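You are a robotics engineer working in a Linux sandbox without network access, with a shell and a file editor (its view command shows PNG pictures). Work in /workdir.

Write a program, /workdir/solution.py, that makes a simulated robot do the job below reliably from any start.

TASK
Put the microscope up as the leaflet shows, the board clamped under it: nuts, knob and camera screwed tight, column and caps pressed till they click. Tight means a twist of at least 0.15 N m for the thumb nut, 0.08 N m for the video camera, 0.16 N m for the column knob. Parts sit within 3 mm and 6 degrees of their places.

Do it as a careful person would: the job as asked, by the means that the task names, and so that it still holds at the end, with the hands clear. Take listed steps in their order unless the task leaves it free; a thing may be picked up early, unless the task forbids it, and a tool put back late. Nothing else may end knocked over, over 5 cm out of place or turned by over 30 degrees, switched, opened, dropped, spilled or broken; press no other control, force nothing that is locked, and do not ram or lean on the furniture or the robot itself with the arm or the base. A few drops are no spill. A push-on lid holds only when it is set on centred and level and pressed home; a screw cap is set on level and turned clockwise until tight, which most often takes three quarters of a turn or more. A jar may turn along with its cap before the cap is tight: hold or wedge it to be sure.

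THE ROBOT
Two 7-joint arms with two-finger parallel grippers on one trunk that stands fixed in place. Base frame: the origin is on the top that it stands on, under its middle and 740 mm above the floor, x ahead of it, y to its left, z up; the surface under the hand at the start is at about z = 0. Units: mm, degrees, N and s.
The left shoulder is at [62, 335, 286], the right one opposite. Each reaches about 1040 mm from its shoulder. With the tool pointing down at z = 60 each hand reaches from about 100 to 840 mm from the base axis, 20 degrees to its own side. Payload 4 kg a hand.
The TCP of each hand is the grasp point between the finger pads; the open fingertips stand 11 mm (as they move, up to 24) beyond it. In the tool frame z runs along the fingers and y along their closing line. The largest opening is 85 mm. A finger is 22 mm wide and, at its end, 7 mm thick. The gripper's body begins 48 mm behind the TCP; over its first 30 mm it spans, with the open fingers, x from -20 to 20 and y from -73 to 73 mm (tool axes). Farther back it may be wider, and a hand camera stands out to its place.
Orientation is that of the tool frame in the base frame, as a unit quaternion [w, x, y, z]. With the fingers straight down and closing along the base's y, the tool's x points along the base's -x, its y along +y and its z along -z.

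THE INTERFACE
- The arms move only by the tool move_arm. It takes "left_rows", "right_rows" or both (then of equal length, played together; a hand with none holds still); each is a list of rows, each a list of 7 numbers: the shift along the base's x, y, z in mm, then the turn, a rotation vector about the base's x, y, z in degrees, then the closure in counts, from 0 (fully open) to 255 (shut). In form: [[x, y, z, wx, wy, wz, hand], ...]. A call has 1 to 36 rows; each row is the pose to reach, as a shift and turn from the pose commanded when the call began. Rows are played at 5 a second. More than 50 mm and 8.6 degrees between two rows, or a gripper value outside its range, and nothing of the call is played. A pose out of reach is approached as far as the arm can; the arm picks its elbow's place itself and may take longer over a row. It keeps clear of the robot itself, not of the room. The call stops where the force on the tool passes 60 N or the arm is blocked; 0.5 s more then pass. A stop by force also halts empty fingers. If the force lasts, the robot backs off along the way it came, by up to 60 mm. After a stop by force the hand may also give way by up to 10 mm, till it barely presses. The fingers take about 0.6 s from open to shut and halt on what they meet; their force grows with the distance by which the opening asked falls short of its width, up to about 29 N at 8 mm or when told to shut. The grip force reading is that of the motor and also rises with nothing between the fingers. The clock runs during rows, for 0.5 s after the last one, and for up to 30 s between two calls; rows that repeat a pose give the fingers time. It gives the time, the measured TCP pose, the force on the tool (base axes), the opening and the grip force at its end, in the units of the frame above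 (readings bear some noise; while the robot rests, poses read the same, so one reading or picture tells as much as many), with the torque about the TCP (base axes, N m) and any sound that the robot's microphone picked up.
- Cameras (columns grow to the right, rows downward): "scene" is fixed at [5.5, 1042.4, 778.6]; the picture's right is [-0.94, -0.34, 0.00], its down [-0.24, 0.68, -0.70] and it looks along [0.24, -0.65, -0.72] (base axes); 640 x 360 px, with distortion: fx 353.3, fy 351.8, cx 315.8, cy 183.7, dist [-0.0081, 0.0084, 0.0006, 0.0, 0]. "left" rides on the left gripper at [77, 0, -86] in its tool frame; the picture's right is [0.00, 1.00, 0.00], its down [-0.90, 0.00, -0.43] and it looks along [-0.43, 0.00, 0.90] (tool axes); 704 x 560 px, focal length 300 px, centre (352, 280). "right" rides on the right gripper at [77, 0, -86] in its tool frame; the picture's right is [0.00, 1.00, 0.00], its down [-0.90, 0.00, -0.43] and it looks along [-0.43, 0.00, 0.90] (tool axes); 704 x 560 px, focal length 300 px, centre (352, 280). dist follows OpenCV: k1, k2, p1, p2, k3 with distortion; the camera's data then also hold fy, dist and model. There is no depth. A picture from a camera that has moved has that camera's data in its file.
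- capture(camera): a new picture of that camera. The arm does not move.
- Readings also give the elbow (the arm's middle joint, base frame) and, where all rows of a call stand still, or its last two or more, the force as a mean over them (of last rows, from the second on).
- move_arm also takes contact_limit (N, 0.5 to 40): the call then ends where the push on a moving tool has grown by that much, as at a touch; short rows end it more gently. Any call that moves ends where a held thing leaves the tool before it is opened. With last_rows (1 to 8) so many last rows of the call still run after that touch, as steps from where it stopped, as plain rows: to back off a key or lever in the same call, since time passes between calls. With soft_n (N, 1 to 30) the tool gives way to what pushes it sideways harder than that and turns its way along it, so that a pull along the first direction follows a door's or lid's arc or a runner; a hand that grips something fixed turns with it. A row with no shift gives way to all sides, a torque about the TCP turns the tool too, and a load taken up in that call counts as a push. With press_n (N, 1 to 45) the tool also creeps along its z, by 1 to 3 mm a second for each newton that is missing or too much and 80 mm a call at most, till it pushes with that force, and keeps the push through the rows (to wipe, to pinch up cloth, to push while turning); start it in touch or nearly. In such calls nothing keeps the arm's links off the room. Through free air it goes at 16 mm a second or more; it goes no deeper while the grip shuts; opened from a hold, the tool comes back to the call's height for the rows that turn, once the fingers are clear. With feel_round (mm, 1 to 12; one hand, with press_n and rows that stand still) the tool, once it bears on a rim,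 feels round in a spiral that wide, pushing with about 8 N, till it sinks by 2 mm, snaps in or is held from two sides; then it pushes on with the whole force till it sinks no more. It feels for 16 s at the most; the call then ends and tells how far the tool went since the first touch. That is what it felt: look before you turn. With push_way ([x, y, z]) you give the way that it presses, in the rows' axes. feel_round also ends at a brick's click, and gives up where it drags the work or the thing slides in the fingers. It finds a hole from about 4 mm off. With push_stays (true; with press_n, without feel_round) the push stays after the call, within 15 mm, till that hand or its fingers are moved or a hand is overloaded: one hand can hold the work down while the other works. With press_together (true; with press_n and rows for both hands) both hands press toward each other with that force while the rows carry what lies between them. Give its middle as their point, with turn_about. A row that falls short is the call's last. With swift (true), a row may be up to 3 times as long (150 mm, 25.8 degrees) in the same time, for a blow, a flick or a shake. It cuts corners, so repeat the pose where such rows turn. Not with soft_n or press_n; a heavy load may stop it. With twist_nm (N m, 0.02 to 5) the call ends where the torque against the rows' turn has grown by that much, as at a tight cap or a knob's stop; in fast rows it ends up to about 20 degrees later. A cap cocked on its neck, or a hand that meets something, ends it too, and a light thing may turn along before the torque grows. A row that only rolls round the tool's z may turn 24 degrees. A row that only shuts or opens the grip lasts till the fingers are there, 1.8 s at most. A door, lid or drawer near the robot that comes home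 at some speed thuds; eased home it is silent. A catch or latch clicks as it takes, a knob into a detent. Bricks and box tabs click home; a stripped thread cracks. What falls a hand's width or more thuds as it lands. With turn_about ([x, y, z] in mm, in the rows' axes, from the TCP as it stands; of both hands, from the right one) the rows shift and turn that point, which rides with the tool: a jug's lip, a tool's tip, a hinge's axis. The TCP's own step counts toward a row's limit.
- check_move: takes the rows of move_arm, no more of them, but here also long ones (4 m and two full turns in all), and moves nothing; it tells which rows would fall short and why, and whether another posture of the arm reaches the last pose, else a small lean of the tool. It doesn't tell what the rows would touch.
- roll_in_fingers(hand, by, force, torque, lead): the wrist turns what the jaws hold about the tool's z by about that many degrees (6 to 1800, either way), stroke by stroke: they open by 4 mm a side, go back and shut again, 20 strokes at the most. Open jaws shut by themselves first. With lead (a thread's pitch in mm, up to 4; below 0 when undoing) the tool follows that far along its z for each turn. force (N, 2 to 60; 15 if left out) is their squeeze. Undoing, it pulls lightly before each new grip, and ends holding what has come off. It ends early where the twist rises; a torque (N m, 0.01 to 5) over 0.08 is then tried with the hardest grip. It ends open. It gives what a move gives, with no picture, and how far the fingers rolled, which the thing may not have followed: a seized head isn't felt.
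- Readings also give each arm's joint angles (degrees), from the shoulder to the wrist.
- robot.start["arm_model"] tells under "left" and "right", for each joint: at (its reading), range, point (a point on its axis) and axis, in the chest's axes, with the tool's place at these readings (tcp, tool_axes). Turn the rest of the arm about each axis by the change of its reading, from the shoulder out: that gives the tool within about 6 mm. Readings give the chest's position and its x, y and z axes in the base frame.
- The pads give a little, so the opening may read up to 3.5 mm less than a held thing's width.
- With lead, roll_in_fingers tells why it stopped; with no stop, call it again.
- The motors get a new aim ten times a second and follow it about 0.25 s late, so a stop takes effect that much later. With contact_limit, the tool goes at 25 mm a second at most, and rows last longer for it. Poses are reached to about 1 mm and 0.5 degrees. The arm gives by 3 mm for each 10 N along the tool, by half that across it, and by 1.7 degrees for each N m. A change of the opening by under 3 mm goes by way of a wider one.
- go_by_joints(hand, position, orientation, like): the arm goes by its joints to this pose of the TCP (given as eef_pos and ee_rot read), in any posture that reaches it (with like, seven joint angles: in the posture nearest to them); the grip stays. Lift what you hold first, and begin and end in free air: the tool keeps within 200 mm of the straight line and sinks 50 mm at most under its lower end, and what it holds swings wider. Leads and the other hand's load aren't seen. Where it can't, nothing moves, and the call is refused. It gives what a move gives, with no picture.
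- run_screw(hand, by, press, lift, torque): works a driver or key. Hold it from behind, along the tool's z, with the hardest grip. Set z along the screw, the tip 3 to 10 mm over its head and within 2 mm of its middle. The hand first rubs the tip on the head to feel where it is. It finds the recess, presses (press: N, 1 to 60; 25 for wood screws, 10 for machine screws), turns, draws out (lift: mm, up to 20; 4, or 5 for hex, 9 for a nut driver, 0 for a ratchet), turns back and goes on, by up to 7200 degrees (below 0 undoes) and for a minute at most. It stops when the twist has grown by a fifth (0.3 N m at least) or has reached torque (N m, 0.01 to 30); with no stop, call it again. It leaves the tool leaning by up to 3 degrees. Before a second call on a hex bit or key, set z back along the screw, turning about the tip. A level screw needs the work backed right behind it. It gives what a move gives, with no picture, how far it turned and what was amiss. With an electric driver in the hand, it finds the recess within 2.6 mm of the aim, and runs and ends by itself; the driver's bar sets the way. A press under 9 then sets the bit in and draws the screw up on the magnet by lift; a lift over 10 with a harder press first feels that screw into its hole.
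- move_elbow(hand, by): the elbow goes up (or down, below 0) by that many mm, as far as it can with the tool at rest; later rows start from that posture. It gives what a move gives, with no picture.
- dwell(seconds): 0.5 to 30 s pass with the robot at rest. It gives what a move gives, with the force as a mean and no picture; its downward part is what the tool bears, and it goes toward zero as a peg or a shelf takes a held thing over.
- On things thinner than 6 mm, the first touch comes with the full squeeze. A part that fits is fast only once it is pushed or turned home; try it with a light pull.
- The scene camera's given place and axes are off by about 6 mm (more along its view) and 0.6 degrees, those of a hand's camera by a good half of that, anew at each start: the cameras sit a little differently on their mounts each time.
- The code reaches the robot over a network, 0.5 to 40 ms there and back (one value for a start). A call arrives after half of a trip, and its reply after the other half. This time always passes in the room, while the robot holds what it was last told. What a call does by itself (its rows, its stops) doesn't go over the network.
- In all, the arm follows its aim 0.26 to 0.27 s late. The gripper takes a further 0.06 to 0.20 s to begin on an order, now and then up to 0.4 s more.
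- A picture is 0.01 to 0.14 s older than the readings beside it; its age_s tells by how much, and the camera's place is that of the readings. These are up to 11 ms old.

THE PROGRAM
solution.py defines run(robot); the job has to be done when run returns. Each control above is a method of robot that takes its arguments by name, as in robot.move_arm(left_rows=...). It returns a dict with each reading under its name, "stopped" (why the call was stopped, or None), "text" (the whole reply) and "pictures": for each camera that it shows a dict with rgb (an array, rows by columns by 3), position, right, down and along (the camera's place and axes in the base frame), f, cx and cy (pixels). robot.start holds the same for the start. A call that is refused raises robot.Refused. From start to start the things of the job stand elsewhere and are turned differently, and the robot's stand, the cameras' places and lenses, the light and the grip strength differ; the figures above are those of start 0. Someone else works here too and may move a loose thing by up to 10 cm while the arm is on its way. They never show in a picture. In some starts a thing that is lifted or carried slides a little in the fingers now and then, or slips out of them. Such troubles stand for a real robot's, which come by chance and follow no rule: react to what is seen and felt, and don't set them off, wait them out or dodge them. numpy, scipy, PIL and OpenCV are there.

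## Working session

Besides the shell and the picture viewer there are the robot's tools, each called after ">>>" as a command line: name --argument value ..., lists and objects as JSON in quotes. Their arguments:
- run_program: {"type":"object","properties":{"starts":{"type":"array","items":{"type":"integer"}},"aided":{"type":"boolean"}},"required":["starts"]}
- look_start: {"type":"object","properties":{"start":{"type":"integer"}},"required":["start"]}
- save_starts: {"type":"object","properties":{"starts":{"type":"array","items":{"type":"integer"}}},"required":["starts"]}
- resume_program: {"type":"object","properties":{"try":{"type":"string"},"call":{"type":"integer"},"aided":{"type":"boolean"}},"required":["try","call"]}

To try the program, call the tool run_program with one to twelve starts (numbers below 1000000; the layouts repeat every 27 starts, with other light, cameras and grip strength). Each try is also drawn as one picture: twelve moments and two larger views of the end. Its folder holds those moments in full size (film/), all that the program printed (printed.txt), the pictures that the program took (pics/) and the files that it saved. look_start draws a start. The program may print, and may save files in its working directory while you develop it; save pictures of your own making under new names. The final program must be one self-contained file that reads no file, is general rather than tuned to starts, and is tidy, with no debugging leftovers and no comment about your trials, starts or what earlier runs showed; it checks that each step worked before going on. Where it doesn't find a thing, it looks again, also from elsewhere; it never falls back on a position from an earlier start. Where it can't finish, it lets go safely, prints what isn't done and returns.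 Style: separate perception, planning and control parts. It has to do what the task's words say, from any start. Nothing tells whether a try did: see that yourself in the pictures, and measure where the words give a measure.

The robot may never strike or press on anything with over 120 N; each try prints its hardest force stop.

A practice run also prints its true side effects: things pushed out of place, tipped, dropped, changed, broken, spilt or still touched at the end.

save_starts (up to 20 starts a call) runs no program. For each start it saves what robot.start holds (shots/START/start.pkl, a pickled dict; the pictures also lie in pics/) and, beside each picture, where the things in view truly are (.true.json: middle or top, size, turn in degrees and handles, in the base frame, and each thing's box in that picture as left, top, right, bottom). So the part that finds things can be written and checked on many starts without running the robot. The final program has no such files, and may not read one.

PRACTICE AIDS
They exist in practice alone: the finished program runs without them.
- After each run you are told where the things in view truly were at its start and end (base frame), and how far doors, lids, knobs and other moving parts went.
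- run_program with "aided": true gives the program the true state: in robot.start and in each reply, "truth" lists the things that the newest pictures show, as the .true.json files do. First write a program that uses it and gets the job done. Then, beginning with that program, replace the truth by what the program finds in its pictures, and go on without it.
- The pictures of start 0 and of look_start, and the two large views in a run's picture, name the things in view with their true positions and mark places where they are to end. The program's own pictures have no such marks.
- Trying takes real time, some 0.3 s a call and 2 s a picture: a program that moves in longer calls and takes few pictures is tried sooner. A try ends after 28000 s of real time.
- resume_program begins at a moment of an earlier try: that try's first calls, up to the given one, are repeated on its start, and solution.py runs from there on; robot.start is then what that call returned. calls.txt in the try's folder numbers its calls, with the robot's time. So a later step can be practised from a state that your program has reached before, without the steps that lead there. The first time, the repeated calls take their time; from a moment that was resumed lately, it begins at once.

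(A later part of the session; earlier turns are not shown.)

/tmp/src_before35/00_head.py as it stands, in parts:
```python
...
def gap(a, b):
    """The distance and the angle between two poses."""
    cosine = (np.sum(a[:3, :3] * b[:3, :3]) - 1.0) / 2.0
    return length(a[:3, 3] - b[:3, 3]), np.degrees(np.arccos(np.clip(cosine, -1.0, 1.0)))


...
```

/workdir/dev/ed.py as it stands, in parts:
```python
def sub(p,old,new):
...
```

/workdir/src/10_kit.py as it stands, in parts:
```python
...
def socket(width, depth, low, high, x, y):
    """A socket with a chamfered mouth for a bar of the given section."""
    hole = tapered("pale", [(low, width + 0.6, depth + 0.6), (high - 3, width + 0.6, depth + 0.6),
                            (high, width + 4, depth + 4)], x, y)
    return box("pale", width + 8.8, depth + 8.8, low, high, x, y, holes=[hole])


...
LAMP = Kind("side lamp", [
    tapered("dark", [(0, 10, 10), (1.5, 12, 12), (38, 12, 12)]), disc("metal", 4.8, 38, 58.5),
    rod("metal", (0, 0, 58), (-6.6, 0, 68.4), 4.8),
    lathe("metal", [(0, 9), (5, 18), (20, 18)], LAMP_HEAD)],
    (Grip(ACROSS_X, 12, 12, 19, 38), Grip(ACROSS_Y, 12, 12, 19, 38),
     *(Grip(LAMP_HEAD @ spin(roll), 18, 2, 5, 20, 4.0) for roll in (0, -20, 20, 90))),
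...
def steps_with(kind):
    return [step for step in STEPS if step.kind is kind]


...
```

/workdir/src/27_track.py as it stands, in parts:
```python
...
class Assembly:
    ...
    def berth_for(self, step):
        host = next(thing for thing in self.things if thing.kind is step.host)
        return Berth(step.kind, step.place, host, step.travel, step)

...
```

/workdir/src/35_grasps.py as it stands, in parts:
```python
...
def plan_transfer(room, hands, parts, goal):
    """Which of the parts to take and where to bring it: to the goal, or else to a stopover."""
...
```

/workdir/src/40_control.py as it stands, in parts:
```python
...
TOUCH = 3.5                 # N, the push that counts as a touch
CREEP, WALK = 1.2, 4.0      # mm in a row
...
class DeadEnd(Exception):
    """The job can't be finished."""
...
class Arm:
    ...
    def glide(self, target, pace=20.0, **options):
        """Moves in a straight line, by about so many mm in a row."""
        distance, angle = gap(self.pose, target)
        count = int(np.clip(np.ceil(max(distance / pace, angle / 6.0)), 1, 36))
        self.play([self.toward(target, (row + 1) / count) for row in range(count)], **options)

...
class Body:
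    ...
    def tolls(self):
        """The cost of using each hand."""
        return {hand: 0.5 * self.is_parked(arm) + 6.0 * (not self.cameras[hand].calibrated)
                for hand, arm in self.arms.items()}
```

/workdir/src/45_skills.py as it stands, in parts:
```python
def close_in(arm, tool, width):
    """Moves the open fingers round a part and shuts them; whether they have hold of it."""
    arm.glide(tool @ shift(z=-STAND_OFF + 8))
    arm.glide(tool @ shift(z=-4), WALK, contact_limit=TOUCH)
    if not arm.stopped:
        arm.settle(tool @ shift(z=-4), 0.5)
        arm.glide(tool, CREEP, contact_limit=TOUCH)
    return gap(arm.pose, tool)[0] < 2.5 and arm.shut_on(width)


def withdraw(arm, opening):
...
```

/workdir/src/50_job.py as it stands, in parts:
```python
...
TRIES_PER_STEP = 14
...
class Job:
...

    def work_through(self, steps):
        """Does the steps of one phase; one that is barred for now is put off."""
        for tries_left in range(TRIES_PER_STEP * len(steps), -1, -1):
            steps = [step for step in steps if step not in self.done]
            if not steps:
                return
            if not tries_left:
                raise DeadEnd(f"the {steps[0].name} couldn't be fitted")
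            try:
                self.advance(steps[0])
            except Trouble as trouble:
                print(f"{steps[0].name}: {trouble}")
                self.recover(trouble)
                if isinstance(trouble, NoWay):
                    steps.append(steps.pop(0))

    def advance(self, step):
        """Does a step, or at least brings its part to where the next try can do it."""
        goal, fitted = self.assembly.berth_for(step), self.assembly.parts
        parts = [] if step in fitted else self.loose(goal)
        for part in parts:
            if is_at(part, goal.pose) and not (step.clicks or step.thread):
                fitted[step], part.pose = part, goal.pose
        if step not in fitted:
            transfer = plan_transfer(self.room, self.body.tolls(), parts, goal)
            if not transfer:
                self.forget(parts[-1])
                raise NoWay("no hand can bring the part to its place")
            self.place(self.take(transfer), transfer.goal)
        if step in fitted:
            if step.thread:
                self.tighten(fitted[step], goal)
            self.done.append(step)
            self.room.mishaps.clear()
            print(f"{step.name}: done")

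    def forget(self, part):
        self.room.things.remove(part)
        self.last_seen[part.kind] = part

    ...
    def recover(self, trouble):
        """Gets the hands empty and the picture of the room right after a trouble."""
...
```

```bash
cd /workdir; ./ctx 036_start319 "TROUBLE" 14 3 170; tail -5 /tmp/plan2.txt
```

```text
 PLAN right side lamp left cost 1.2 w 12 z [0 0 -100] tip [0 0 22.5] from [345.7 -222.9 53.3] 0s
 #217 362 l 1x[0 0 0 0 0 0 0] -> [346.4 -226 129.5] F [0.2 0.9 0.1] Tz -0.01 op 85.1 g0 q3 -3 
 #218 364 l J -> [344.8 -232.5 130.9] F [0.1 0.6 0] Tz 0.00 op 85.1 g0 q3 -2 
 sits v32 side lamp True marks 0.64 0.65 0.65 0.63 0.63 delta [0.6 0 0 0.1 -4.6 0.2]
 again v32 side lamp True marks delta [0.6 0 0 0.1 -4.6 0.2]
 #220 365 l 1x[0 0 0 0 0 0 171] -> [345 -232.3 131.4] F [-0.6 0.5 -0.4] Tz 0.01 op 28.7 g0 q3 -2 
 #221 366 l 1x[0.6 8.6 -8.7 -4.6 -0.2 0.1 171] -> [344.9 -224.2 122.1] F [0.1 -0.1 0.9] Tz -0.01 op 28.7 g0 q3 -3 
 #222 370 l 15x[0.9 -4.1 -57.2 -0.2 0.2 0.2 171] conta=3.5 -> [346.5 -227.6 64.2] F [-0.1 0.1 0.4] Tz 0.01 op 28.7 g0 q3 -4 
 #223 370 l 1x[-0.5 -0.5 0.4 0.2 -0.1 -0.2 171] -> [345.7 -229.1 64.7] F [-0.2 -0.2 0] Tz 0.00 op 28.7 g0 q3 -4 
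 #224 371 l 1x[0.1 0.5 0.1 0.1 -0.1 0.1 171] -> [346.5 -227.6 65.6] F [0.2 0.5 0.1] Tz -0.02 op 28.7 g0 q3 -4 
 #225 372 l 1x[-0.5 -0.5 -0.5 0.1 -0.1 0.1 171] -> [345.9 -228.6 64.2] F [-0.4 -0.1 -0.6] Tz 0.02 op 28.7 g0 q3 -3 
 #226 373 l 3x[-0.1 -0.1 -3.3 -0.3 0.1 -0.4 171] conta=3.5 -> [345.3 -228.7 63.5] F [0.1 0.6 -1] Tz 0.03 op 28.7 g0 q3 -4 
 #227 374 l 1x[0 0 0 0 0 0 171] -> [345.1 -228.5 63.2] F [-0.1 -0.4 -0.2] Tz 0.02 op 28.7 g0 q3 -4 
 #228 376 l 9x[-0.2 5.8 69.8 0 0 0 171] -> [344.8 -222.8 131.9] F [0.1 -0.4 -0.4] Tz 0.03 op 28.7 g0 q3 -2 
TROUBLE the fingers didn't get hold of the part
== right side lamp call 228 t 376 cpu 42
right side lamp: done
== round 3
22 1 11s 17L 6! 16t 7!
22 -1 18s 9! NONE NONE
23 1 20s 20L 10h! 11t 6!
23 -1 12s 7! NONE NONE
24 1 64s 34t 21L 12L 6! 24ht 13L 4!
```

```bash
cd /workdir && cat dev/ed.py && python - <<'EOF'
exec(open('dev/ed.py').read())
sub('45','''        arm.glide(tool, CREEP, contact_limit=TOUCH)
    return gap(''','''        arm.glide(tool, CREEP, contact_limit=TOUCH)
    if not arm.stopped and gap(arm.pose, tool)[0] > 2:
        arm.glide(tool, CREEP, contact_limit=TOUCH)
    return gap(''')
sub('50',('    def work_through','    def advance'),'''    def work_through(self, phase):
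        """Does the steps of one phase; one that is barred for now is put off."""
        step, put_off = None, []
        for tries_left in range(TRIES_PER_STEP * len(phase), -1, -1):
            left = [step for step in phase if step not in self.done]
            if not left:
                return
            if step not in left:
                step = min(left, key=put_off.count)
            if not tries_left:
                raise DeadEnd(f"the {step.name} couldn't be fitted")
            try:
                self.advance(step)
            except Trouble as trouble:
                print(f"{step.name}: {trouble}")
                self.recover(trouble)
                if isinstance(trouble, NoWay):
                    put_off.append(step)
                    step = None

''')
sub('50','''            transfer = plan_transfer(self.room, self.body.tolls(), parts, goal)
            if not transfer:
                self.forget''','''            transfer = (plan_transfer(self.room, self.body.tolls(), parts, goal)
                        or self.change_sides(parts, goal))
            if not transfer:
                self.forget''')
sub('50','''    def forget(self, part):''','''    def change_sides(self, parts, goal):
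        """Plans to move the fitted lamp over if the loose one can get only into its socket."""
        for step in set(steps_with(LAMP)) & set(self.done) if goal.kind is LAMP else ():
            twin, berth = self.assembly.parts[step], self.assembly.berth_for(step)
            twin.pose = goal.pose
            helps = plan_transfer(self.room, self.body.tolls(), parts, berth)
            twin.pose = berth.pose
            transfer = helps and plan_transfer(self.room, self.body.tolls(), [twin], goal)
            if transfer:
                del self.assembly.parts[step]
                self.done.remove(step)
                return transfer
        return None

    def forget(self, part):''')
EOF
grep -n "def advance" -B22 -A3 src/50_job.py; cat src/00_head.py src/15_arm.py
```

```text
def sub(p,old,new):
    import glob
    p=glob.glob('/workdir/src/'+p+'*')[0] if p[0].isdigit() else '/workdir/'+p
    s=open(p).read()
    if isinstance(old,tuple):
        i=s.index(old[0]);j=s.index(old[1],i) if old[1] else len(s);s=s[:i]+new+s[j:]
    else:
        assert s.count(old)==1,(s.count(old),old);s=s.replace(old,new)
    open(p,'w').write(s)
132-        self.assembly = Assembly(feet[0])
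133-
134-    def work_through(self, phase):
135-        """Does the steps of one phase; one that is barred for now is put off."""
136-        step, put_off = None, []
137-        for tries_left in range(TRIES_PER_STEP * len(phase), -1, -1):
138-            left = [step for step in phase if step not in self.done]
139-            if not left:
140-                return
141-            if step not in left:
142-                step = min(left, key=put_off.count)
143-            if not tries_left:
144-                raise DeadEnd(f"the {step.name} couldn't be fitted")
145-            try:
146-                self.advance(step)
147-            except Trouble as trouble:
148-                print(f"{step.name}: {trouble}")
149-                self.recover(trouble)
150-                if isinstance(trouble, NoWay):
151-                    put_off.append(step)
152-                    step = None
153-
154:    def advance(self, step):
155-        """Does a step, or at least brings its part to where the next try can do it."""
156-        goal, fitted = self.assembly.berth_for(step), self.assembly.parts
157-        parts = [] if step in fitted else self.loose(goal)
"""Assembles the board microscope that the leaflet shows.

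The file has these parts: geometry, the kit's shapes, perception, planning, control and the job.
Lengths are in mm, angles in degrees, and poses are 4 x 4 matrices in the robot's base frame
unless a name or a docstring says otherwise.
"""
import itertools
from dataclasses import dataclass, field, replace
from functools import cache, cached_property, lru_cache

import cv2
import numpy as np
from scipy.spatial import ConvexHull, cKDTree
from scipy.spatial.transform import Rotation

cv2.setNumThreads(1)


# ======================================================================================
# Geometry
# ======================================================================================

X, Y, Z = np.eye(3)


def shift(x=0.0, y=0.0, z=0.0):
    pose = np.eye(4)
    pose[:3, 3] = x, y, z
    return pose


def turn(vector):
    """The pose that turns by a rotation vector."""
    pose = np.eye(4)
    pose[:3, :3] = cv2.Rodrigues(np.radians(np.asarray(vector, float)))[0]
    return pose


def turn_vector(pose):
    return Rotation.from_matrix(pose[..., :3, :3]).as_rotvec(degrees=True)


def inverse(pose):
    return np.linalg.inv(pose)


def carry(pose, points):
    """Points given in the frame of a pose (or of each of several), in its parent's frame."""
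    points = np.asarray(points, float)
    if pose.ndim == 2:
        return points @ pose[:3, :3].T + pose[:3, 3]
    return points @ pose[:, :3, :3].transpose(0, 2, 1) + pose[:, None, :3, 3]


def length(vectors):
    return np.sqrt(np.einsum("...i,...i", vectors, vectors))


def unit(vectors):
    return vectors / np.maximum(length(vectors), 1e-9)[..., None]


def wrap(angle):
    return (angle + 180.0) % 360.0 - 180.0


def heading(vector):
    return np.degrees(np.arctan2(vector[..., 1], vector[..., 0]))


def angle_between(a, b):
    return np.degrees(np.arccos(np.clip(np.sum(unit(a) * unit(b), -1), -1.0, 1.0)))


def gap(a, b):
    """The distance and the angle between two poses."""
    cosine = (np.sum(a[:3, :3] * b[:3, :3]) - 1.0) / 2.0
    return length(a[:3, 3] - b[:3, 3]), np.degrees(np.arccos(np.clip(cosine, -1.0, 1.0)))


def is_upright(pose):
    return abs(pose[2, 2]) > 0.9


def turned_about(point, vector):
    """The motion that turns about a point."""
    return shift(*point) @ turn(vector) @ shift(*-np.asarray(point, float))


def moved(pose, step):
    """A pose after a step (a shift, then a rotation vector) in its own axes."""
    return pose @ shift(*step[:3]) @ turn(step[3:])


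def spin(angles, axis=2):
    """Poses that turn by each of the angles about one of the frame's axes."""
    angles = np.radians(np.asarray(angles, float))
    poses = np.tile(np.eye(4), angles.shape + (1, 1))
    a, b = (axis + 1) % 3, (axis + 2) % 3
    poses[..., a, a] = poses[..., b, b] = np.cos(angles)
    poses[..., b, a] = np.sin(angles)
    poses[..., a, b] = -np.sin(angles)
    return poses


def lattice(*axes):
    return np.stack(np.meshgrid(*axes, indexing="ij"), -1).reshape(-1, len(axes))


def between(start, end, spacing):
    """Points from one place to another, both included."""
    start, end = np.asarray(start, float), np.asarray(end, float)
    return np.linspace(start, end, int(np.ceil(length(end - start) / spacing)) + 1)


def thinned(points, spacing):
    """The indices of one point in each cell of a grid."""
    cells = np.floor(points / spacing).astype(np.int64)
    return np.unique(cells @ 4096 ** np.arange(points.shape[1]), return_index=True)[1]


def rectangle(width, depth, corner=0.0):
    """An outline about the origin, anticlockwise, with corners of the given radius."""
    points = []
    for k, (sx, sy) in enumerate(((1, 1), (-1, 1), (-1, -1), (1, -1))):
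        for angle in np.radians(90 * k + np.array((0, 30, 60, 90) if corner else (0,))):
            points.append((sx * (width / 2 - corner) + corner * np.cos(angle),
                           sy * (depth / 2 - corner) + corner * np.sin(angle)))
    return np.array(points)


def circle(diameter, sides=24):
    angles = np.arange(sides) * 2 * np.pi / sides
    return np.c_[np.cos(angles), np.sin(angles)] * diameter / (1 + np.cos(np.pi / sides))


class Solid:
    """A convex body, lofted through outlines at rising heights, less some convex holes."""

    def __init__(self, colour, levels, pose=np.eye(4), holes=()):
        self.colour, self.pose, self.holes = colour, pose, holes
        local = np.array([np.c_[outline, np.full(len(outline), z)] for z, outline in levels])
        low, high = local.min((0, 1)), local.max((0, 1))
        self.middle, self.half = pose @ shift(*(low + high) / 2), (high - low) / 2
        self.round = local.shape[1] > 16
        rings = carry(pose, local)
        onward = np.roll(rings, -1, 1)
        sides = unit(np.cross((onward - rings)[:-1], rings[1:] - rings[:-1]))
        lid = np.broadcast_to(pose[:3, 2], sides[:1].shape)
        faces = np.concatenate([-lid, sides, lid])
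        self.rings, self.sides = rings, sides
        self.normals = np.vstack([sides.reshape(-1, 3), -pose[:3, 2], pose[:3, 2]])
        on_faces = np.vstack([rings[:-1].reshape(-1, 3), rings[0, 0], rings[-1, 0]])
        self.offsets = np.sum(self.normals * on_faces, 1)
        level_edges = np.stack([rings, onward, faces[:-1], faces[1:]], 2)
        rising_edges = np.stack([rings[:-1], rings[1:], np.roll(sides, 1, 1), sides], 2)
        own = np.concatenate([level_edges, rising_edges]).reshape(-1, 4, 3)
        # Each edge: its two ends and the outward normals of the two faces that meet in it.
        self.edges = np.concatenate([own] + [hole.edges_as_hole() for hole in holes])

    def edges_as_hole(self):
        edges = self.edges.copy()
        walls = np.abs(edges[:, 2:] @ self.pose[:3, 2]) < 0.99
        edges[:, 2:][walls] *= -1
        return edges

    def skin(self, spacing):
        """Points all over the surface, and the outward normal at each."""
        quads = [(below[k - 1], below[k], above[k - 1], above[k], normals[k - 1])
                 for below, above, normals in zip(self.rings, self.rings[1:], self.sides)
                 for k in range(len(normals))]
        for ring, normal in zip(self.rings[[0, -1]], self.normals[-2:]):
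            quads += [(ring[k - 1], ring[k], ring.mean(0), ring.mean(0), normal)
                      for k in range(len(ring))]
        points, normals = [], []
        for a, b, c, d, normal in quads:
            across = int(max(length(b - a), length(d - c)) / spacing) + 2
            along = int(max(length(c - a), length(d - b)) / spacing) + 2
            patch = np.linspace(np.linspace(a, b, across), np.linspace(c, d, across), along)
            points.append(patch.reshape(-1, 3))
            normals.append(np.tile(normal, (across * along, 1)))
        points, normals = np.concatenate(points), np.concatenate(normals)
        kept = self.depth_of(points - 0.05 * normals) > -0.03
        return points[kept], normals[kept]

    def depth_of(self, points, filled=False):
        """How deep points lie inside the body (below zero outside), its holes filled or not."""
        depth = (self.offsets - points @ self.normals.T).min(1)
        for hole in () if filled else self.holes:
            depth = np.minimum(depth, -hole.depth_of(points))
        return depth

    def span(self, eye, rays, grown):
        """The shares of each ray from the eye at which it enters and leaves the outer body."""
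        rate = rays @ self.normals.T
        rate[np.abs(rate) < 1e-9] = 1e-9
        share = (self.offsets + grown - self.normals @ eye) / rate
        return (np.where(rate < 0, share, 0.0).max(1),
                np.minimum(np.where(rate > 0, share, 1.0).min(1), 1.0))

    def hides(self, eye, rays):
        """Which rays from the eye pass through the body before they end."""
        hidden = np.zeros(len(rays), bool)
        to_middle = self.middle[:3, 3] - eye
        passing = to_middle @ to_middle - (rays @ to_middle) ** 2 / np.sum(rays * rays, 1)
        near = np.flatnonzero(passing < self.half @ self.half)
        if len(near):
            enter, leave = self.span(eye, rays[near], -0.15)
            blocked = enter < leave
            for hole in self.holes:
                hole_enter, hole_leave = hole.span(eye, rays[near], 0.15)
                blocked &= ~((hole_enter <= enter) & (hole_leave >= leave))
            hidden[near] = blocked
        return hidden


def box(colour, width, depth, low, high, x=0.0, y=0.0, corner=0.0, holes=()):
    outline = rectangle(width, depth, corner)
    return Solid(colour, [(low, outline), (high, outline)], shift(x, y), holes)


def lathe(colour, profile, pose=np.eye(4), holes=()):
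    """A round body; the profile lists pairs of height and diameter."""
    return Solid(colour, [(z, circle(diameter)) for z, diameter in profile], pose, holes)


def disc(colour, diameter, low, high, x=0.0, y=0.0, holes=()):
    return lathe(colour, [(low, diameter), (high, diameter)], shift(x, y), holes)


def tapered(colour, profile, x=0.0, y=0.0):
    """A bar; the profile lists triples of height, width and depth."""
    return Solid(colour, [(z, rectangle(w, d)) for z, w, d in profile], shift(x, y))


def rod(colour, start, end, diameter):
    way = np.subtract(end, start)
    lean = unit(np.cross(Z, way)) * angle_between(Z, way)
    return lathe(colour, [(0, diameter), (length(way), diameter)], shift(*start) @ turn(lean))


# ======================================================================================
# The robot's build
# ======================================================================================

HANDS = ("left", "right")
SIDE = {"left": 1.0, "right": -1.0}
OTHER = {"left": "right", "right": "left"}
SHOULDER = {hand: np.array([60.0, 330.0 * SIDE[hand], 285.9]) for hand in HANDS}
UPPER_ARM, FOREARM, WRIST_TO_TCP, ARM_RADIUS = 420.8, 314.4, 309.5, 56.0
JOINT_LOW = np.array([-175.0, -126.0, -175.0, 2.0, -175.0, -117.0, -175.0])
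JOINT_HIGH = np.array([175.0, 126.0, 175.0, 145.0, 175.0, 117.0, 175.0])
WIDE_OPEN = 85.2
PAD_WIDTH, PAD_LENGTH, PAD_THICKNESS = 22.0, 38.0, 7.5
DOWN = np.diag([-1.0, 1.0, -1.0, 1.0])


def fingertip(opening):
    """How far the fingertips stand beyond the TCP; they swing forward as they close."""
    return np.sqrt(57.15 ** 2 - (opening / 2 - 4.8) ** 2) - 32.6


def chain(hand, joints):
    """The elbow, the wrist and the tool's pose for each row of joint angles."""
    q, side = np.asarray(joints, float).T, SIDE[hand]
    elbow = (shift(*SHOULDER[hand]) @ spin(-side * q[0]) @ spin(q[1], 1)
             @ shift(0, 11.6 * side, UPPER_ARM))
    wrist = elbow @ spin(side * q[2]) @ spin(q[3], 1) @ shift(0, -12.9 * side, FOREARM)
    tool = wrist @ spin(side * q[4]) @ spin(q[5], 1) @ spin(side * q[6] + 180)
    return elbow[..., :3, 3], wrist[..., :3, 3], tool @ shift(z=WRIST_TO_TCP)


def posture(hand, tools, flipped=False):
    """The joint angles, elbow up, that reach each tool pose; limits aren't heeded.

    A flipped wrist bends backward. It can't be flipped while the hand holds something."""
    side = SIDE[hand]
    wrist = tools[..., :3, 3] - tools[..., :3, 2] * WRIST_TO_TCP - SHOULDER[hand]
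    cosine = (length(wrist) ** 2 - UPPER_ARM ** 2 - FOREARM ** 2) / (2 * UPPER_ARM * FOREARM)
    bend = np.arccos(np.clip(cosine, -1.0, 1.0))
    lean = (np.arctan2(length(wrist[..., :2]), wrist[..., 2])
            - np.arctan2(FOREARM * np.sin(bend), UPPER_ARM + FOREARM * np.cos(bend)))
    swing, lean, bend = heading(wrist), np.degrees(lean), np.degrees(bend)
    rest = spin(-lean - bend, 1) @ spin(-swing) @ tools @ spin(180)
    sign = -1 if flipped else 1
    twist = heading(sign * rest[..., :2, 2])
    pitch = sign * np.degrees(np.arccos(np.clip(rest[..., 2, 2], -1.0, 1.0)))
    roll = heading(sign * rest[..., 2, :2] * (-1, 1))
    return np.stack([-side * swing, lean, 0 * lean, bend, side * twist, pitch, side * roll], -1)


def is_flipped(joints):
    return bool(joints[5] < 0)


def slack(joints):
    """How far each joint is from its nearer limit."""
    return np.minimum(joints - JOINT_LOW, JOINT_HIGH - joints)


def finger_link(start, end, width, thickness):
    """A bar between two points in the tool's y-z plane."""
    way = np.subtract(end, start)
    outline = rectangle(width, thickness)
    pose = shift(0, *start) @ spin(heading(way) - 90, 0)
    return Solid("dark", [(-thickness / 2, outline), (length(way) + thickness / 2, outline)], pose)


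@lru_cache(maxsize=128)
def gripper_solids(opening):
    tip, solids = fingertip(opening), [box("dark", 40, 56, -100, -51)]
    crank = 0.6 - np.arcsin((opening / 2 - 4.8) / 57.15)
    joints = np.array([(12.7, -76.5), (opening / 2 + 8, tip - 44), (opening / 2 + 10, tip - 30),
                       (opening / 2 + 26, tip - 51), (30.6, -82.5),
                       (30.6 + 31.7 * np.cos(crank), -82.5 + 31.7 * np.sin(crank))])
    for side in (1, -1):
        root, inner, pad, outer, drive, knuckle = joints * (side, 1)
        solids += [box("dark", PAD_WIDTH, PAD_THICKNESS, tip - PAD_LENGTH, tip,
                       y=side * (opening + PAD_THICKNESS) / 2),
                   finger_link(outer, pad, 15, 13), finger_link(root, inner, 39, 13),
                   finger_link(knuckle, outer, 27, 14), finger_link(drive, knuckle, 27, 14)]
    return solids


def balls_in(solid):
    """Balls (a middle and a radius in each row) that fill a solid."""
    radius = solid.half.min()
    axes = [np.linspace(radius - half, half - radius, int(np.ceil(half / radius - 0.1)))
            for half in solid.half]
    middles = carry(solid.middle, lattice(*axes))
    return np.c_[middles, np.full(len(middles), radius + 1.0)]


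@lru_cache(maxsize=128)
def hand_balls(opening):
    """The gripper, its camera and the wrist as balls in the tool frame."""
    body = [(0, 0, z, 48) for z in range(-150, -320, -32)] + [(0, 0, -116, 43), (0, 0, -310, 60)]
    camera = [(82, 0, -97, 31), (52, 0, -118, 22), (55, 22, -165, 31), (55, -22, -165, 31)]
    return np.vstack([balls_in(solid) for solid in gripper_solids(opening)] + [body, camera])


def link_middles(hand, joints):
    """Points along the upper arm and the forearm, from the shoulder on, for each row of joints."""
    elbow, wrist, _ = chain(hand, joints)
    return np.concatenate([np.linspace(SHOULDER[hand], elbow, 8, axis=-2),
                           np.linspace(elbow, wrist, 7, axis=-2)[..., 1:-1, :]], -2)


def link_balls(hand, joints):
    middles = link_middles(hand, joints)
    return np.c_[middles, np.full(len(middles), ARM_RADIUS)]


def whole_arm_balls(hand, joints):
    """An arm from its shoulder to its open fingers as balls."""
    balls = hand_balls(round(WIDE_OPEN))
    return np.vstack([link_balls(hand, joints),
                      np.c_[carry(chain(hand, joints)[2], balls[:, :3]), balls[:, 3]]])
```

```bash
cd /workdir && cat src/20_views.py src/23_fit.py
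```

```text
# ======================================================================================
# Perception
# ======================================================================================

COLOUR_AXES = np.array([(1 / 3, 1 / 3, 1 / 3), (1, -1, 0), (0, -1, 1)]).T
# The least and the most brightness, redness and blueness of each colour, against the table's.
COLOURS = {
    "pale": ((-0.6, 0.04, -0.35), (1.2, 0.22, -0.04)),
    "cream": ((-0.9, 0.02, -1.0), (1.2, 0.27, -0.03)),
    "paper": ((-1.6, 0.03, -0.35), (1.2, 0.25, -0.04)),
    "metal": ((-1.0, 0.02, -0.2), (1.4, 0.17, 0.01)),
    "grey": ((-1.2, 0.01, -0.13), (0.7, 0.15, 0.02)),
    "dark": ((-2.5, -0.07, -0.16), (-0.35, 0.17, 0.07)),
    "glass": ((-1.8, -0.4, -0.12), (0.6, 0.15, 0.5)),
    "blue": ((-1.6, -0.9, 0.15), (0.4, -0.17, 0.7)),
    "green": ((-1.0, -0.8, -0.55), (0.3, 0.0, -0.17)),
    "red": ((-1.9, 0.4, -0.24), (0.3, 1.6, 0.1)),
    "brass": ((-1.3, 0.05, -1.3), (0.7, 0.42, -0.33)),
    "orange": ((-0.8, 0.4, -1.3), (0.5, 0.9, -0.33)),
}


def has_colour(colours, bounds):
    return ((colours > bounds[..., 0, :]) & (colours < bounds[..., 1, :])).all(-1)


@dataclass(eq=False)
class Thing:
    kind: Kind
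    pose: np.ndarray

    @property
    def centre(self):
        return carry(self.pose, self.kind.centre)

    @property
    def points(self):
        return carry(self.pose, self.kind.skin[0])

    def heights_under(self, points, margin):
        """The heights of those points that fall within its outline as seen from above."""
        sides = ConvexHull(self.points[:, :2]).equations
        points = points[length((points - self.centre)[:, :2]) < self.kind.radius + margin]
        return points[(points[:, :2] @ sides[:, :2].T + sides[:, 2]).max(1) < margin, 2]

    def hides(self, eye, points):
        back = inverse(self.pose)
        rays = (points - eye) @ back[:3, :3].T
        return np.any([solid.hides(carry(back, eye), rays) for solid in self.kind.solids], 0)


@dataclass(eq=False)
class Camera:
    """What has been learnt about one camera."""
    error: np.ndarray = field(default_factory=lambda: np.zeros(7))  # shift, turn, focus in %
    mount: np.ndarray = None        # a hand camera's given place, in the tool frame
    table_colour: np.ndarray = None
    calibrated: bool = False


def tint(log_colours):
    return log_colours - log_colours.mean(-1, keepdims=True)


class View:
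    """A picture with its camera's place, its edges and the parts that the robot covers."""

    def __init__(self, picture, camera):
        self.camera, self.rgb = camera, np.ascontiguousarray(picture["rgb"], np.uint8)
        self.given = shift(*picture["position"])
        axes = np.array([picture["right"], picture["down"], picture["along"]]).T
        self.given[:3, :3] = Rotation.from_matrix(axes).as_matrix()
        self.given_focus = np.array([picture["f"], picture.get("fy", picture["f"])])
        self.middle = np.array([picture["cx"], picture["cy"]]) - 0.5
        self.free = np.zeros(self.rgb.shape[:2], np.uint8)
        self.free[3:-3, 3:-3] = 1
        if "dist" in picture:
            lens = np.diag([*self.given_focus, 1.0])
            lens[:2, 2] = self.middle
            self.rgb, self.free = (cv2.undistort(image, lens, np.array(picture["dist"], float))
                                   for image in (self.rgb, self.free))
        self.sight = self.free * np.uint16(9000)    # how far each pixel sees, for all the robot
        self.edges, self.ridges, self.smooth = self.edge_maps()
        self.table, self.table_colour = np.zeros_like(self.smooth), camera.table_colour
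        self.apply_calibration()

    def apply_calibration(self):
        self.pose = moved(self.given, self.camera.error[:6])
        self.eye, self.back = self.pose[:3, 3], inverse(self.pose)
        self.focus = self.given_focus * (1 + self.camera.error[6] / 100)

    def log_colours(self):
        return cv2.log(cv2.GaussianBlur(self.rgb.astype(np.float32), (0, 0), 0.8) + 12)

    def edge_maps(self):
        """Each pixel's edge (strength times cosine and sine of twice the normal's angle), and
        where the picture is smooth."""
        image = self.log_colours()
        across, down = (cv2.Sobel(image, -1, *order, scale=1 / 8) for order in ((1, 0), (0, 1)))
        doubled = np.dstack([cv2.transform(product, np.full((1, 3), 1 / 3))
                             for product in (across * across - down * down, 2 * across * down)])
        doubled = cv2.GaussianBlur(doubled, (0, 0), 0.8)
        energy = cv2.magnitude(doubled[..., 0], doubled[..., 1]) + 1e-9
        strength = np.clip((np.sqrt(energy) - 0.012) / 0.03, 0, 1)
        crest = np.where(doubled[..., 0] > 0, cv2.dilate(energy, np.ones((1, 3))),
                         cv2.dilate(energy, np.ones((3, 1))))
        return ((doubled * (127 * strength / energy)[..., None]).astype(np.int8),
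                (energy >= crest) & (strength > 0.5), strength < 0.1)

    def project(self, points):
        local = carry(self.back, points)
        pixels = local[..., :2] / np.maximum(local[..., 2:], 1.0) * self.focus + self.middle
        return np.clip(pixels, -9000, 9000)

    def rays(self, pixels):
        return np.c_[(pixels - self.middle) / self.focus, np.ones(len(pixels))] @ self.pose[:3, :3].T

    def on_level(self, pixels, height=0.0):
        """Where the pixels' rays meet a level plane; far away for those that miss it."""
        rays, eye = self.rays(pixels), self.eye
        return eye + rays * ((height - eye[2]) / np.minimum(rays[:, 2], -1e-3))[:, None]

    def at(self, image, pixels):
        columns = np.clip(pixels[..., 0] + 0.5, 0, image.shape[1] - 1).astype(int)
        return image[np.clip(pixels[..., 1] + 0.5, 0, image.shape[0] - 1).astype(int), columns]

    def colours_at(self, pixels):
        """Brightness, redness and blueness in each row, as logarithms of ratios to the table's."""
        return (np.log(self.at(self.rgb, pixels) + np.float32(12)) - self.table_colour) @ COLOUR_AXES

    def agrees(self, pixels, bounds):
        """Which pixels have a colour within their bounds; glare passes for any bright colour."""
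        glare = (self.at(self.rgb, pixels).max(-1) > 250) & (bounds[..., 1, 0] > 0.6)
        return glare | has_colour(self.colours_at(pixels), bounds)

    def shows(self, points):
        return self.at(self.sight, self.project(points)) > length(points - self.eye)

    def mask_of(self, corners, border):
        """The part of the picture that a convex body covers."""
        mask, ahead = np.zeros_like(self.free), corners[carry(self.back, corners)[:, 2] > 15]
        if len(ahead):
            outline = cv2.convexHull(self.project(ahead).round().astype(np.int32))
            cv2.fillConvexPoly(mask, outline, 1)
            cv2.polylines(mask, [outline], True, 1, border)
        return mask

    def cover(self, corners, border, distance):
        """Notes that a convex part of the robot stands at a distance."""
        covered = self.mask_of(corners, border) > 0
        self.free[covered] = 0
        self.sight[covered] = np.minimum(self.sight[covered], max(0, int(distance)))

    def cover_balls(self, balls):
        pose = self.pose
        for *middle, radius in balls:
            way = middle - pose[:3, 3]
            if way @ pose[:3, 2] > radius:
                first = unit(np.cross(way, pose[:3, 0]))
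                axes = np.array([first, unit(np.cross(way, first))])
                self.cover(middle + circle(2.1 * radius, 12) @ axes, 1, length(way) - radius)

    def patches(self):
        """The picture's smooth patches as labels, and some of their pixels with their colours."""
        smooth = cv2.erode(self.smooth * self.free, np.ones((3, 3), np.uint8))
        labels = cv2.connectedComponents(smooth, connectivity=4)[1]
        unclipped = self.rgb[::3, ::3].min(-1) < 225
        pixels = 3 * np.argwhere((labels[::3, ::3] > 0) & unclipped)[:, ::-1]
        return labels, pixels, self.at(self.log_colours(), pixels)

    def find_table(self):
        """Marks the smooth patches that have the table's tint."""
        labels, pixels, colours = self.patches()
        off, owners = colours - self.camera.table_colour, self.at(labels, pixels)
        alike = ((length(tint(off)) < 0.075) & (np.abs(off.mean(1)) < 0.8)
                 & (length(self.on_level(pixels)) < 1800))
        hits, sizes = (np.bincount(owners, weights, labels.max() + 1) for weights in (alike, None))
        is_table = (hits > 0.3 * sizes) & (hits > 12)
        self.table, self.table_colour = is_table[labels], self.camera.table_colour
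        if is_table[owners].sum() > 500:
            self.table_colour = np.median(colours[is_table[owners]], 0)

    def table_points(self):
        broad = cv2.morphologyEx(self.table.view(np.uint8), cv2.MORPH_OPEN, np.ones((7, 7)))
        points = self.on_level(3 * np.argwhere(broad[::3, ::3])[:, ::-1])
        points = points[length(points - self.eye) < 2.2 * self.eye[2], :2]
        return points[thinned(points, 8.0)]


def table_colour_in(views):
    """The commonest smooth colour just ahead of the robot's own stand."""
    colours, weights = [], []
    for view in views:
        _, pixels, seen = view.patches()
        places = view.on_level(pixels)[:, :2]
        kept = thinned(places, 25.0)
        colours.append(seen[kept])
        weights.append(np.exp(-length((places[kept] - (200, 0)) / (220, 500)) ** 2))
    weights = np.concatenate(weights)
    kept = np.argsort(-weights)[:1000]
    colours, weights = np.concatenate(colours)[kept], weights[kept]
    alike = length(tint(colours[:, None] - colours)) < 0.04
    return np.median(colours[alike[np.argmax(alike @ weights)]], 0)


class Table:
    """The table as far as it has been seen.

    Walls may stand behind its far edge and its right end, and a counter beyond its left end."""

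    def __init__(self, views):
        points = np.concatenate([view.table_points() for view in views])
        cells = tuple((points // 50 + 40).clip(0, 79).astype(int).T)
        taken = np.zeros((80, 80), np.uint8)
        taken[cells] = 1
        pieces = cv2.connectedComponents(cv2.dilate(taken, np.ones((3, 3))))[1][cells]
        points = points[pieces == np.bincount(pieces).argmax()]
        points = points[thinned(points, 12.0)]
        ways = spin(np.arange(-80, 80, 0.5))
        near, far = np.percentile(points @ ways[:, :2, 0].T, (0.7, 99.3), axis=0)
        self.axes = ways[np.argmin(far - near), :3, :2]
        self.low, self.high = np.percentile(points @ self.axes[:2], (0.3, 99.7), axis=0)

    def depth_of(self, points):
        """How far within the table's edges points lie, seen from above."""
        local = points @ self.axes
        return np.minimum(local - self.low, self.high - local).min(-1)

    def room_to_walls(self, middles, radii):
        """The room between balls and the walls, of which none stands close by an arm's base.

        Where something might hang on a wall or a counter might stand, the room counts as scant."""
        local, heights = middles @ self.axes, middles[..., 2]
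        far_wall = max(self.high[0] + 25.0, SHOULDER["left"] @ self.axes[:, 0] + 315.0)
        side_wall = min(self.low[1] - 10.0, SHOULDER["right"] @ self.axes[:, 1] - 315.0)
        to_walls = np.minimum(far_wall - local[..., 0], local[..., 1] - side_wall) - radii
        to_hangings = to_walls - np.clip(heights - 280.0, 0.0, 45.0)
        to_counter = np.maximum(self.high[1] + 75.0 - local[..., 1], heights - 330.0) - radii
        doubtful = np.minimum(to_hangings, to_counter)
        return np.minimum(to_walls, np.maximum(doubtful, (doubtful + 45.0) / 8))


def view_without_robot(picture, camera, arms, carrier=None):
    """A view with the robot left out of it. The carrier is the arm that the camera rides on."""
    view = View(picture, camera)
    if carrier:
        if camera.mount is None:
            camera.mount = inverse(carrier.pose) @ view.given
        view.given = carrier.pose @ camera.mount
        view.apply_calibration()
    for arm in arms:
        view.cover_balls(link_balls(arm.hand, arm.joints) if arm is carrier
                         else whole_arm_balls(arm.hand, arm.joints))
    if carrier:
        for solid in gripper_solids(round(carrier.opening)):
            view.cover(carry(carrier.pose, solid.rings.reshape(-1, 3)),
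                       7 if camera.calibrated else 30, 0)
    for solid in ROBOT_STAND.solids:
        rings = np.linspace(solid.rings[0], solid.rings[-1], int(solid.half[2] / 30) + 2)
        for corners in np.hstack([rings[:-1], rings[1:]]):
            view.cover(corners, 9, length(corners - view.eye).min())
    return view


# How far a guess may be off: shifts along a frame's axes, then turns about them.
ON_TABLE = np.array([20.0, 20.0, 0.05, 0.05, 0.05, 20.0])
LEANING = np.array([20.0, 20.0, 1.0, 4.0, 4.0, 20.0])
ANYHOW = np.full(6, 20.0)
CAMERA_SPREAD = np.array([4.0, 4.0, 5.0, 0.4, 0.4, 0.4, 0.7])


def unhidden(points, eye, screens):
    """Which points have none of the screening things between them and the eye."""
    seen = np.ones(len(points), bool)
    for screen in screens:
        rays, way = unit(points[seen] - eye), screen.centre - eye
        if (way @ way - (rays @ way) ** 2 < screen.kind.radius ** 2).any():
            seen[seen] = ~screen.hides(eye, points[seen])
    return seen


def drawn_edges(thing, eye):
    """The samples, in the thing's frame, of the edges that a drawing from the eye would have."""
    points, _, first, second = thing.kind.edges.transpose(1, 0, 2)
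    rays = points - carry(inverse(thing.pose), eye)
    one, other = np.sum(rays * first, 1) < 0, np.sum(rays * second, 1) < 0
    return thing.kind.edges[(one != other) | (one & other & (np.sum(first * second, 1) < 0.8))]


def outline(things, view, screens=(), spacing=2.5):
    """Points on the things' edges that the view shows, and the edges' directions there."""
    edges = [(thing.pose, drawn_edges(thing, view.eye)) for thing in things]
    points = np.concatenate([carry(pose, own[:, 0]) for pose, own in edges])
    ways = np.concatenate([own[:, 1] @ pose[:3, :3].T for pose, own in edges])
    kept = np.flatnonzero(view.shows(points))
    kept = kept[unhidden(points[kept], view.eye, [*things, *screens])]
    kept = kept[thinned(view.project(points[kept]), spacing)]
    return points[kept], ways[kept]


def edge_offsets(things, view, reach, screens):
    """Seeks the picture's edge within so many pixels of each point of the outline.

    Gives the points, the pixels that each crosses its edge by for a mm's shift along each axis,
    how many pixels it should cross, and a weight."""
    points, ways = outline(things, view, screens)
    if not len(points):
        return points, points, np.zeros(0), np.zeros(0)
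    pixels = view.project(points)
    along = unit(view.project(points + 0.1 * ways) - pixels)
    across, steps = along[:, ::-1] * (1, -1), np.arange(-reach - 1, reach + 1.1, 0.5)
    lines = pixels[:, None] + steps[:, None] * across[:, None]
    profiles = np.sqrt(np.mean([cv2.remap(view.rgb, np.float32(lines + k * along[:, None]), None,
                                          cv2.INTER_LINEAR) for k in (-1, 0, 1)], 0, np.float32) + 4)
    slopes = cv2.GaussianBlur(length(profiles[:, 2:] - profiles[:, :-2]), (5, 1), 1)
    before, middle, after, steps = slopes[:, :-2], slopes[:, 1:-1], slopes[:, 2:], steps[2:-2]
    peaks = (middle > before) & (middle >= after)
    best = np.arange(len(points)), (peaks * middle * np.exp(-1.5 * (steps / reach) ** 2)).argmax(1)
    before, middle, after = before[best], middle[best], after[best]
    finer = np.clip(0.25 * (before - after) / np.minimum(before - 2 * middle + after, -1e-6), -1, 1)
    rates = np.sum((view.project(points[:, None] + 0.1 * np.eye(3)) - pixels[:, None])
                   * across[:, None], 2) / 0.1
    return points, rates, steps[best[1]] + finer, peaks[best] * np.minimum(middle / 0.6, 1) ** 2


def motion_rates(points, rates, frame):
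    """How many pixels the points cross their edges by for each unit of a step in a frame."""
    turning = np.radians(np.cross(points - frame[:3, 3], rates))
    return np.c_[rates @ frame[:3, :3], turning @ frame[:3, :3]]


def robust_step(rows, offsets, weights, gone, spread, reach):
    """The step that best explains the offsets; stray ones count for little."""
    stiffness, trust = 3.0 / spread ** 2, weights
    for _ in range(5):
        step = np.linalg.solve(rows.T @ (rows * trust[:, None]) + np.diag(stiffness),
                               rows.T @ (trust * offsets) - stiffness * gone)
        trust = weights / (1 + ((offsets - rows @ step) * 3.5 / reach) ** 2) ** 2
    return step


def fit(things, views, spread, reaches, frame=None, screens=()):
    """Moves the things as one body until their edges lie on those of the pictures."""
    frame = shift(*things[0].centre) if frame is None else frame
    guesses, gone = [thing.pose for thing in things], np.zeros(6)
    for reach in reaches:
        found = [edge_offsets(things, view, reach, screens) for view in views]
        points, rates, offsets, weights = (np.concatenate(part) for part in zip(*found))
        rows = motion_rates(points, rates, frame @ shift(*gone[:3]))
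        gone += robust_step(rows, offsets, weights, gone, spread, reach)
        for thing, guess in zip(things, guesses):
            thing.pose = moved(frame, gone) @ inverse(frame) @ guess


def calibrate(camera, views, things):
    """Finds how a camera sits on its mount, from things on the table that its views show."""
    things = [Thing(thing.kind, thing.pose) for thing in things
              if sum(view.shows(thing.centre) for view in views) >= 3]
    if len(things) < 2:
        return
    spread = np.concatenate([CAMERA_SPREAD] + [ON_TABLE] * len(things))
    for reach in (9, 6, 4, 3, 2, 2):
        found = []
        for (k, thing), view in itertools.product(enumerate(things), views):
            if view.shows(thing.centre):
                points, rates, offsets, weights = edge_offsets([thing], view, reach, ())
                rows, axis = np.zeros((len(points), len(spread))), view.pose[:3, 2]
                rows[:, :6] = -motion_rates(points, rates, view.pose)
                rows[:, 6] = -(rates @ axis) * ((points - view.eye) @ axis) / 100
                rows[:, 7 + 6 * k:13 + 6 * k] = motion_rates(points, rates, shift(*thing.centre))
                found.append((rows, offsets, weights))
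        gone = np.r_[camera.error, np.zeros(6 * len(things))]
        step = robust_step(*(np.concatenate(part) for part in zip(*found)), gone, spread, reach)
        camera.error = camera.error + step[:7]
        for view in views:
            view.apply_calibration()
        for thing, own in zip(things, step[7:].reshape(-1, 6)):
            thing.pose = shift(*own[:3]) @ turned_about(thing.centre, own[3:]) @ thing.pose
    camera.calibrated = True
```

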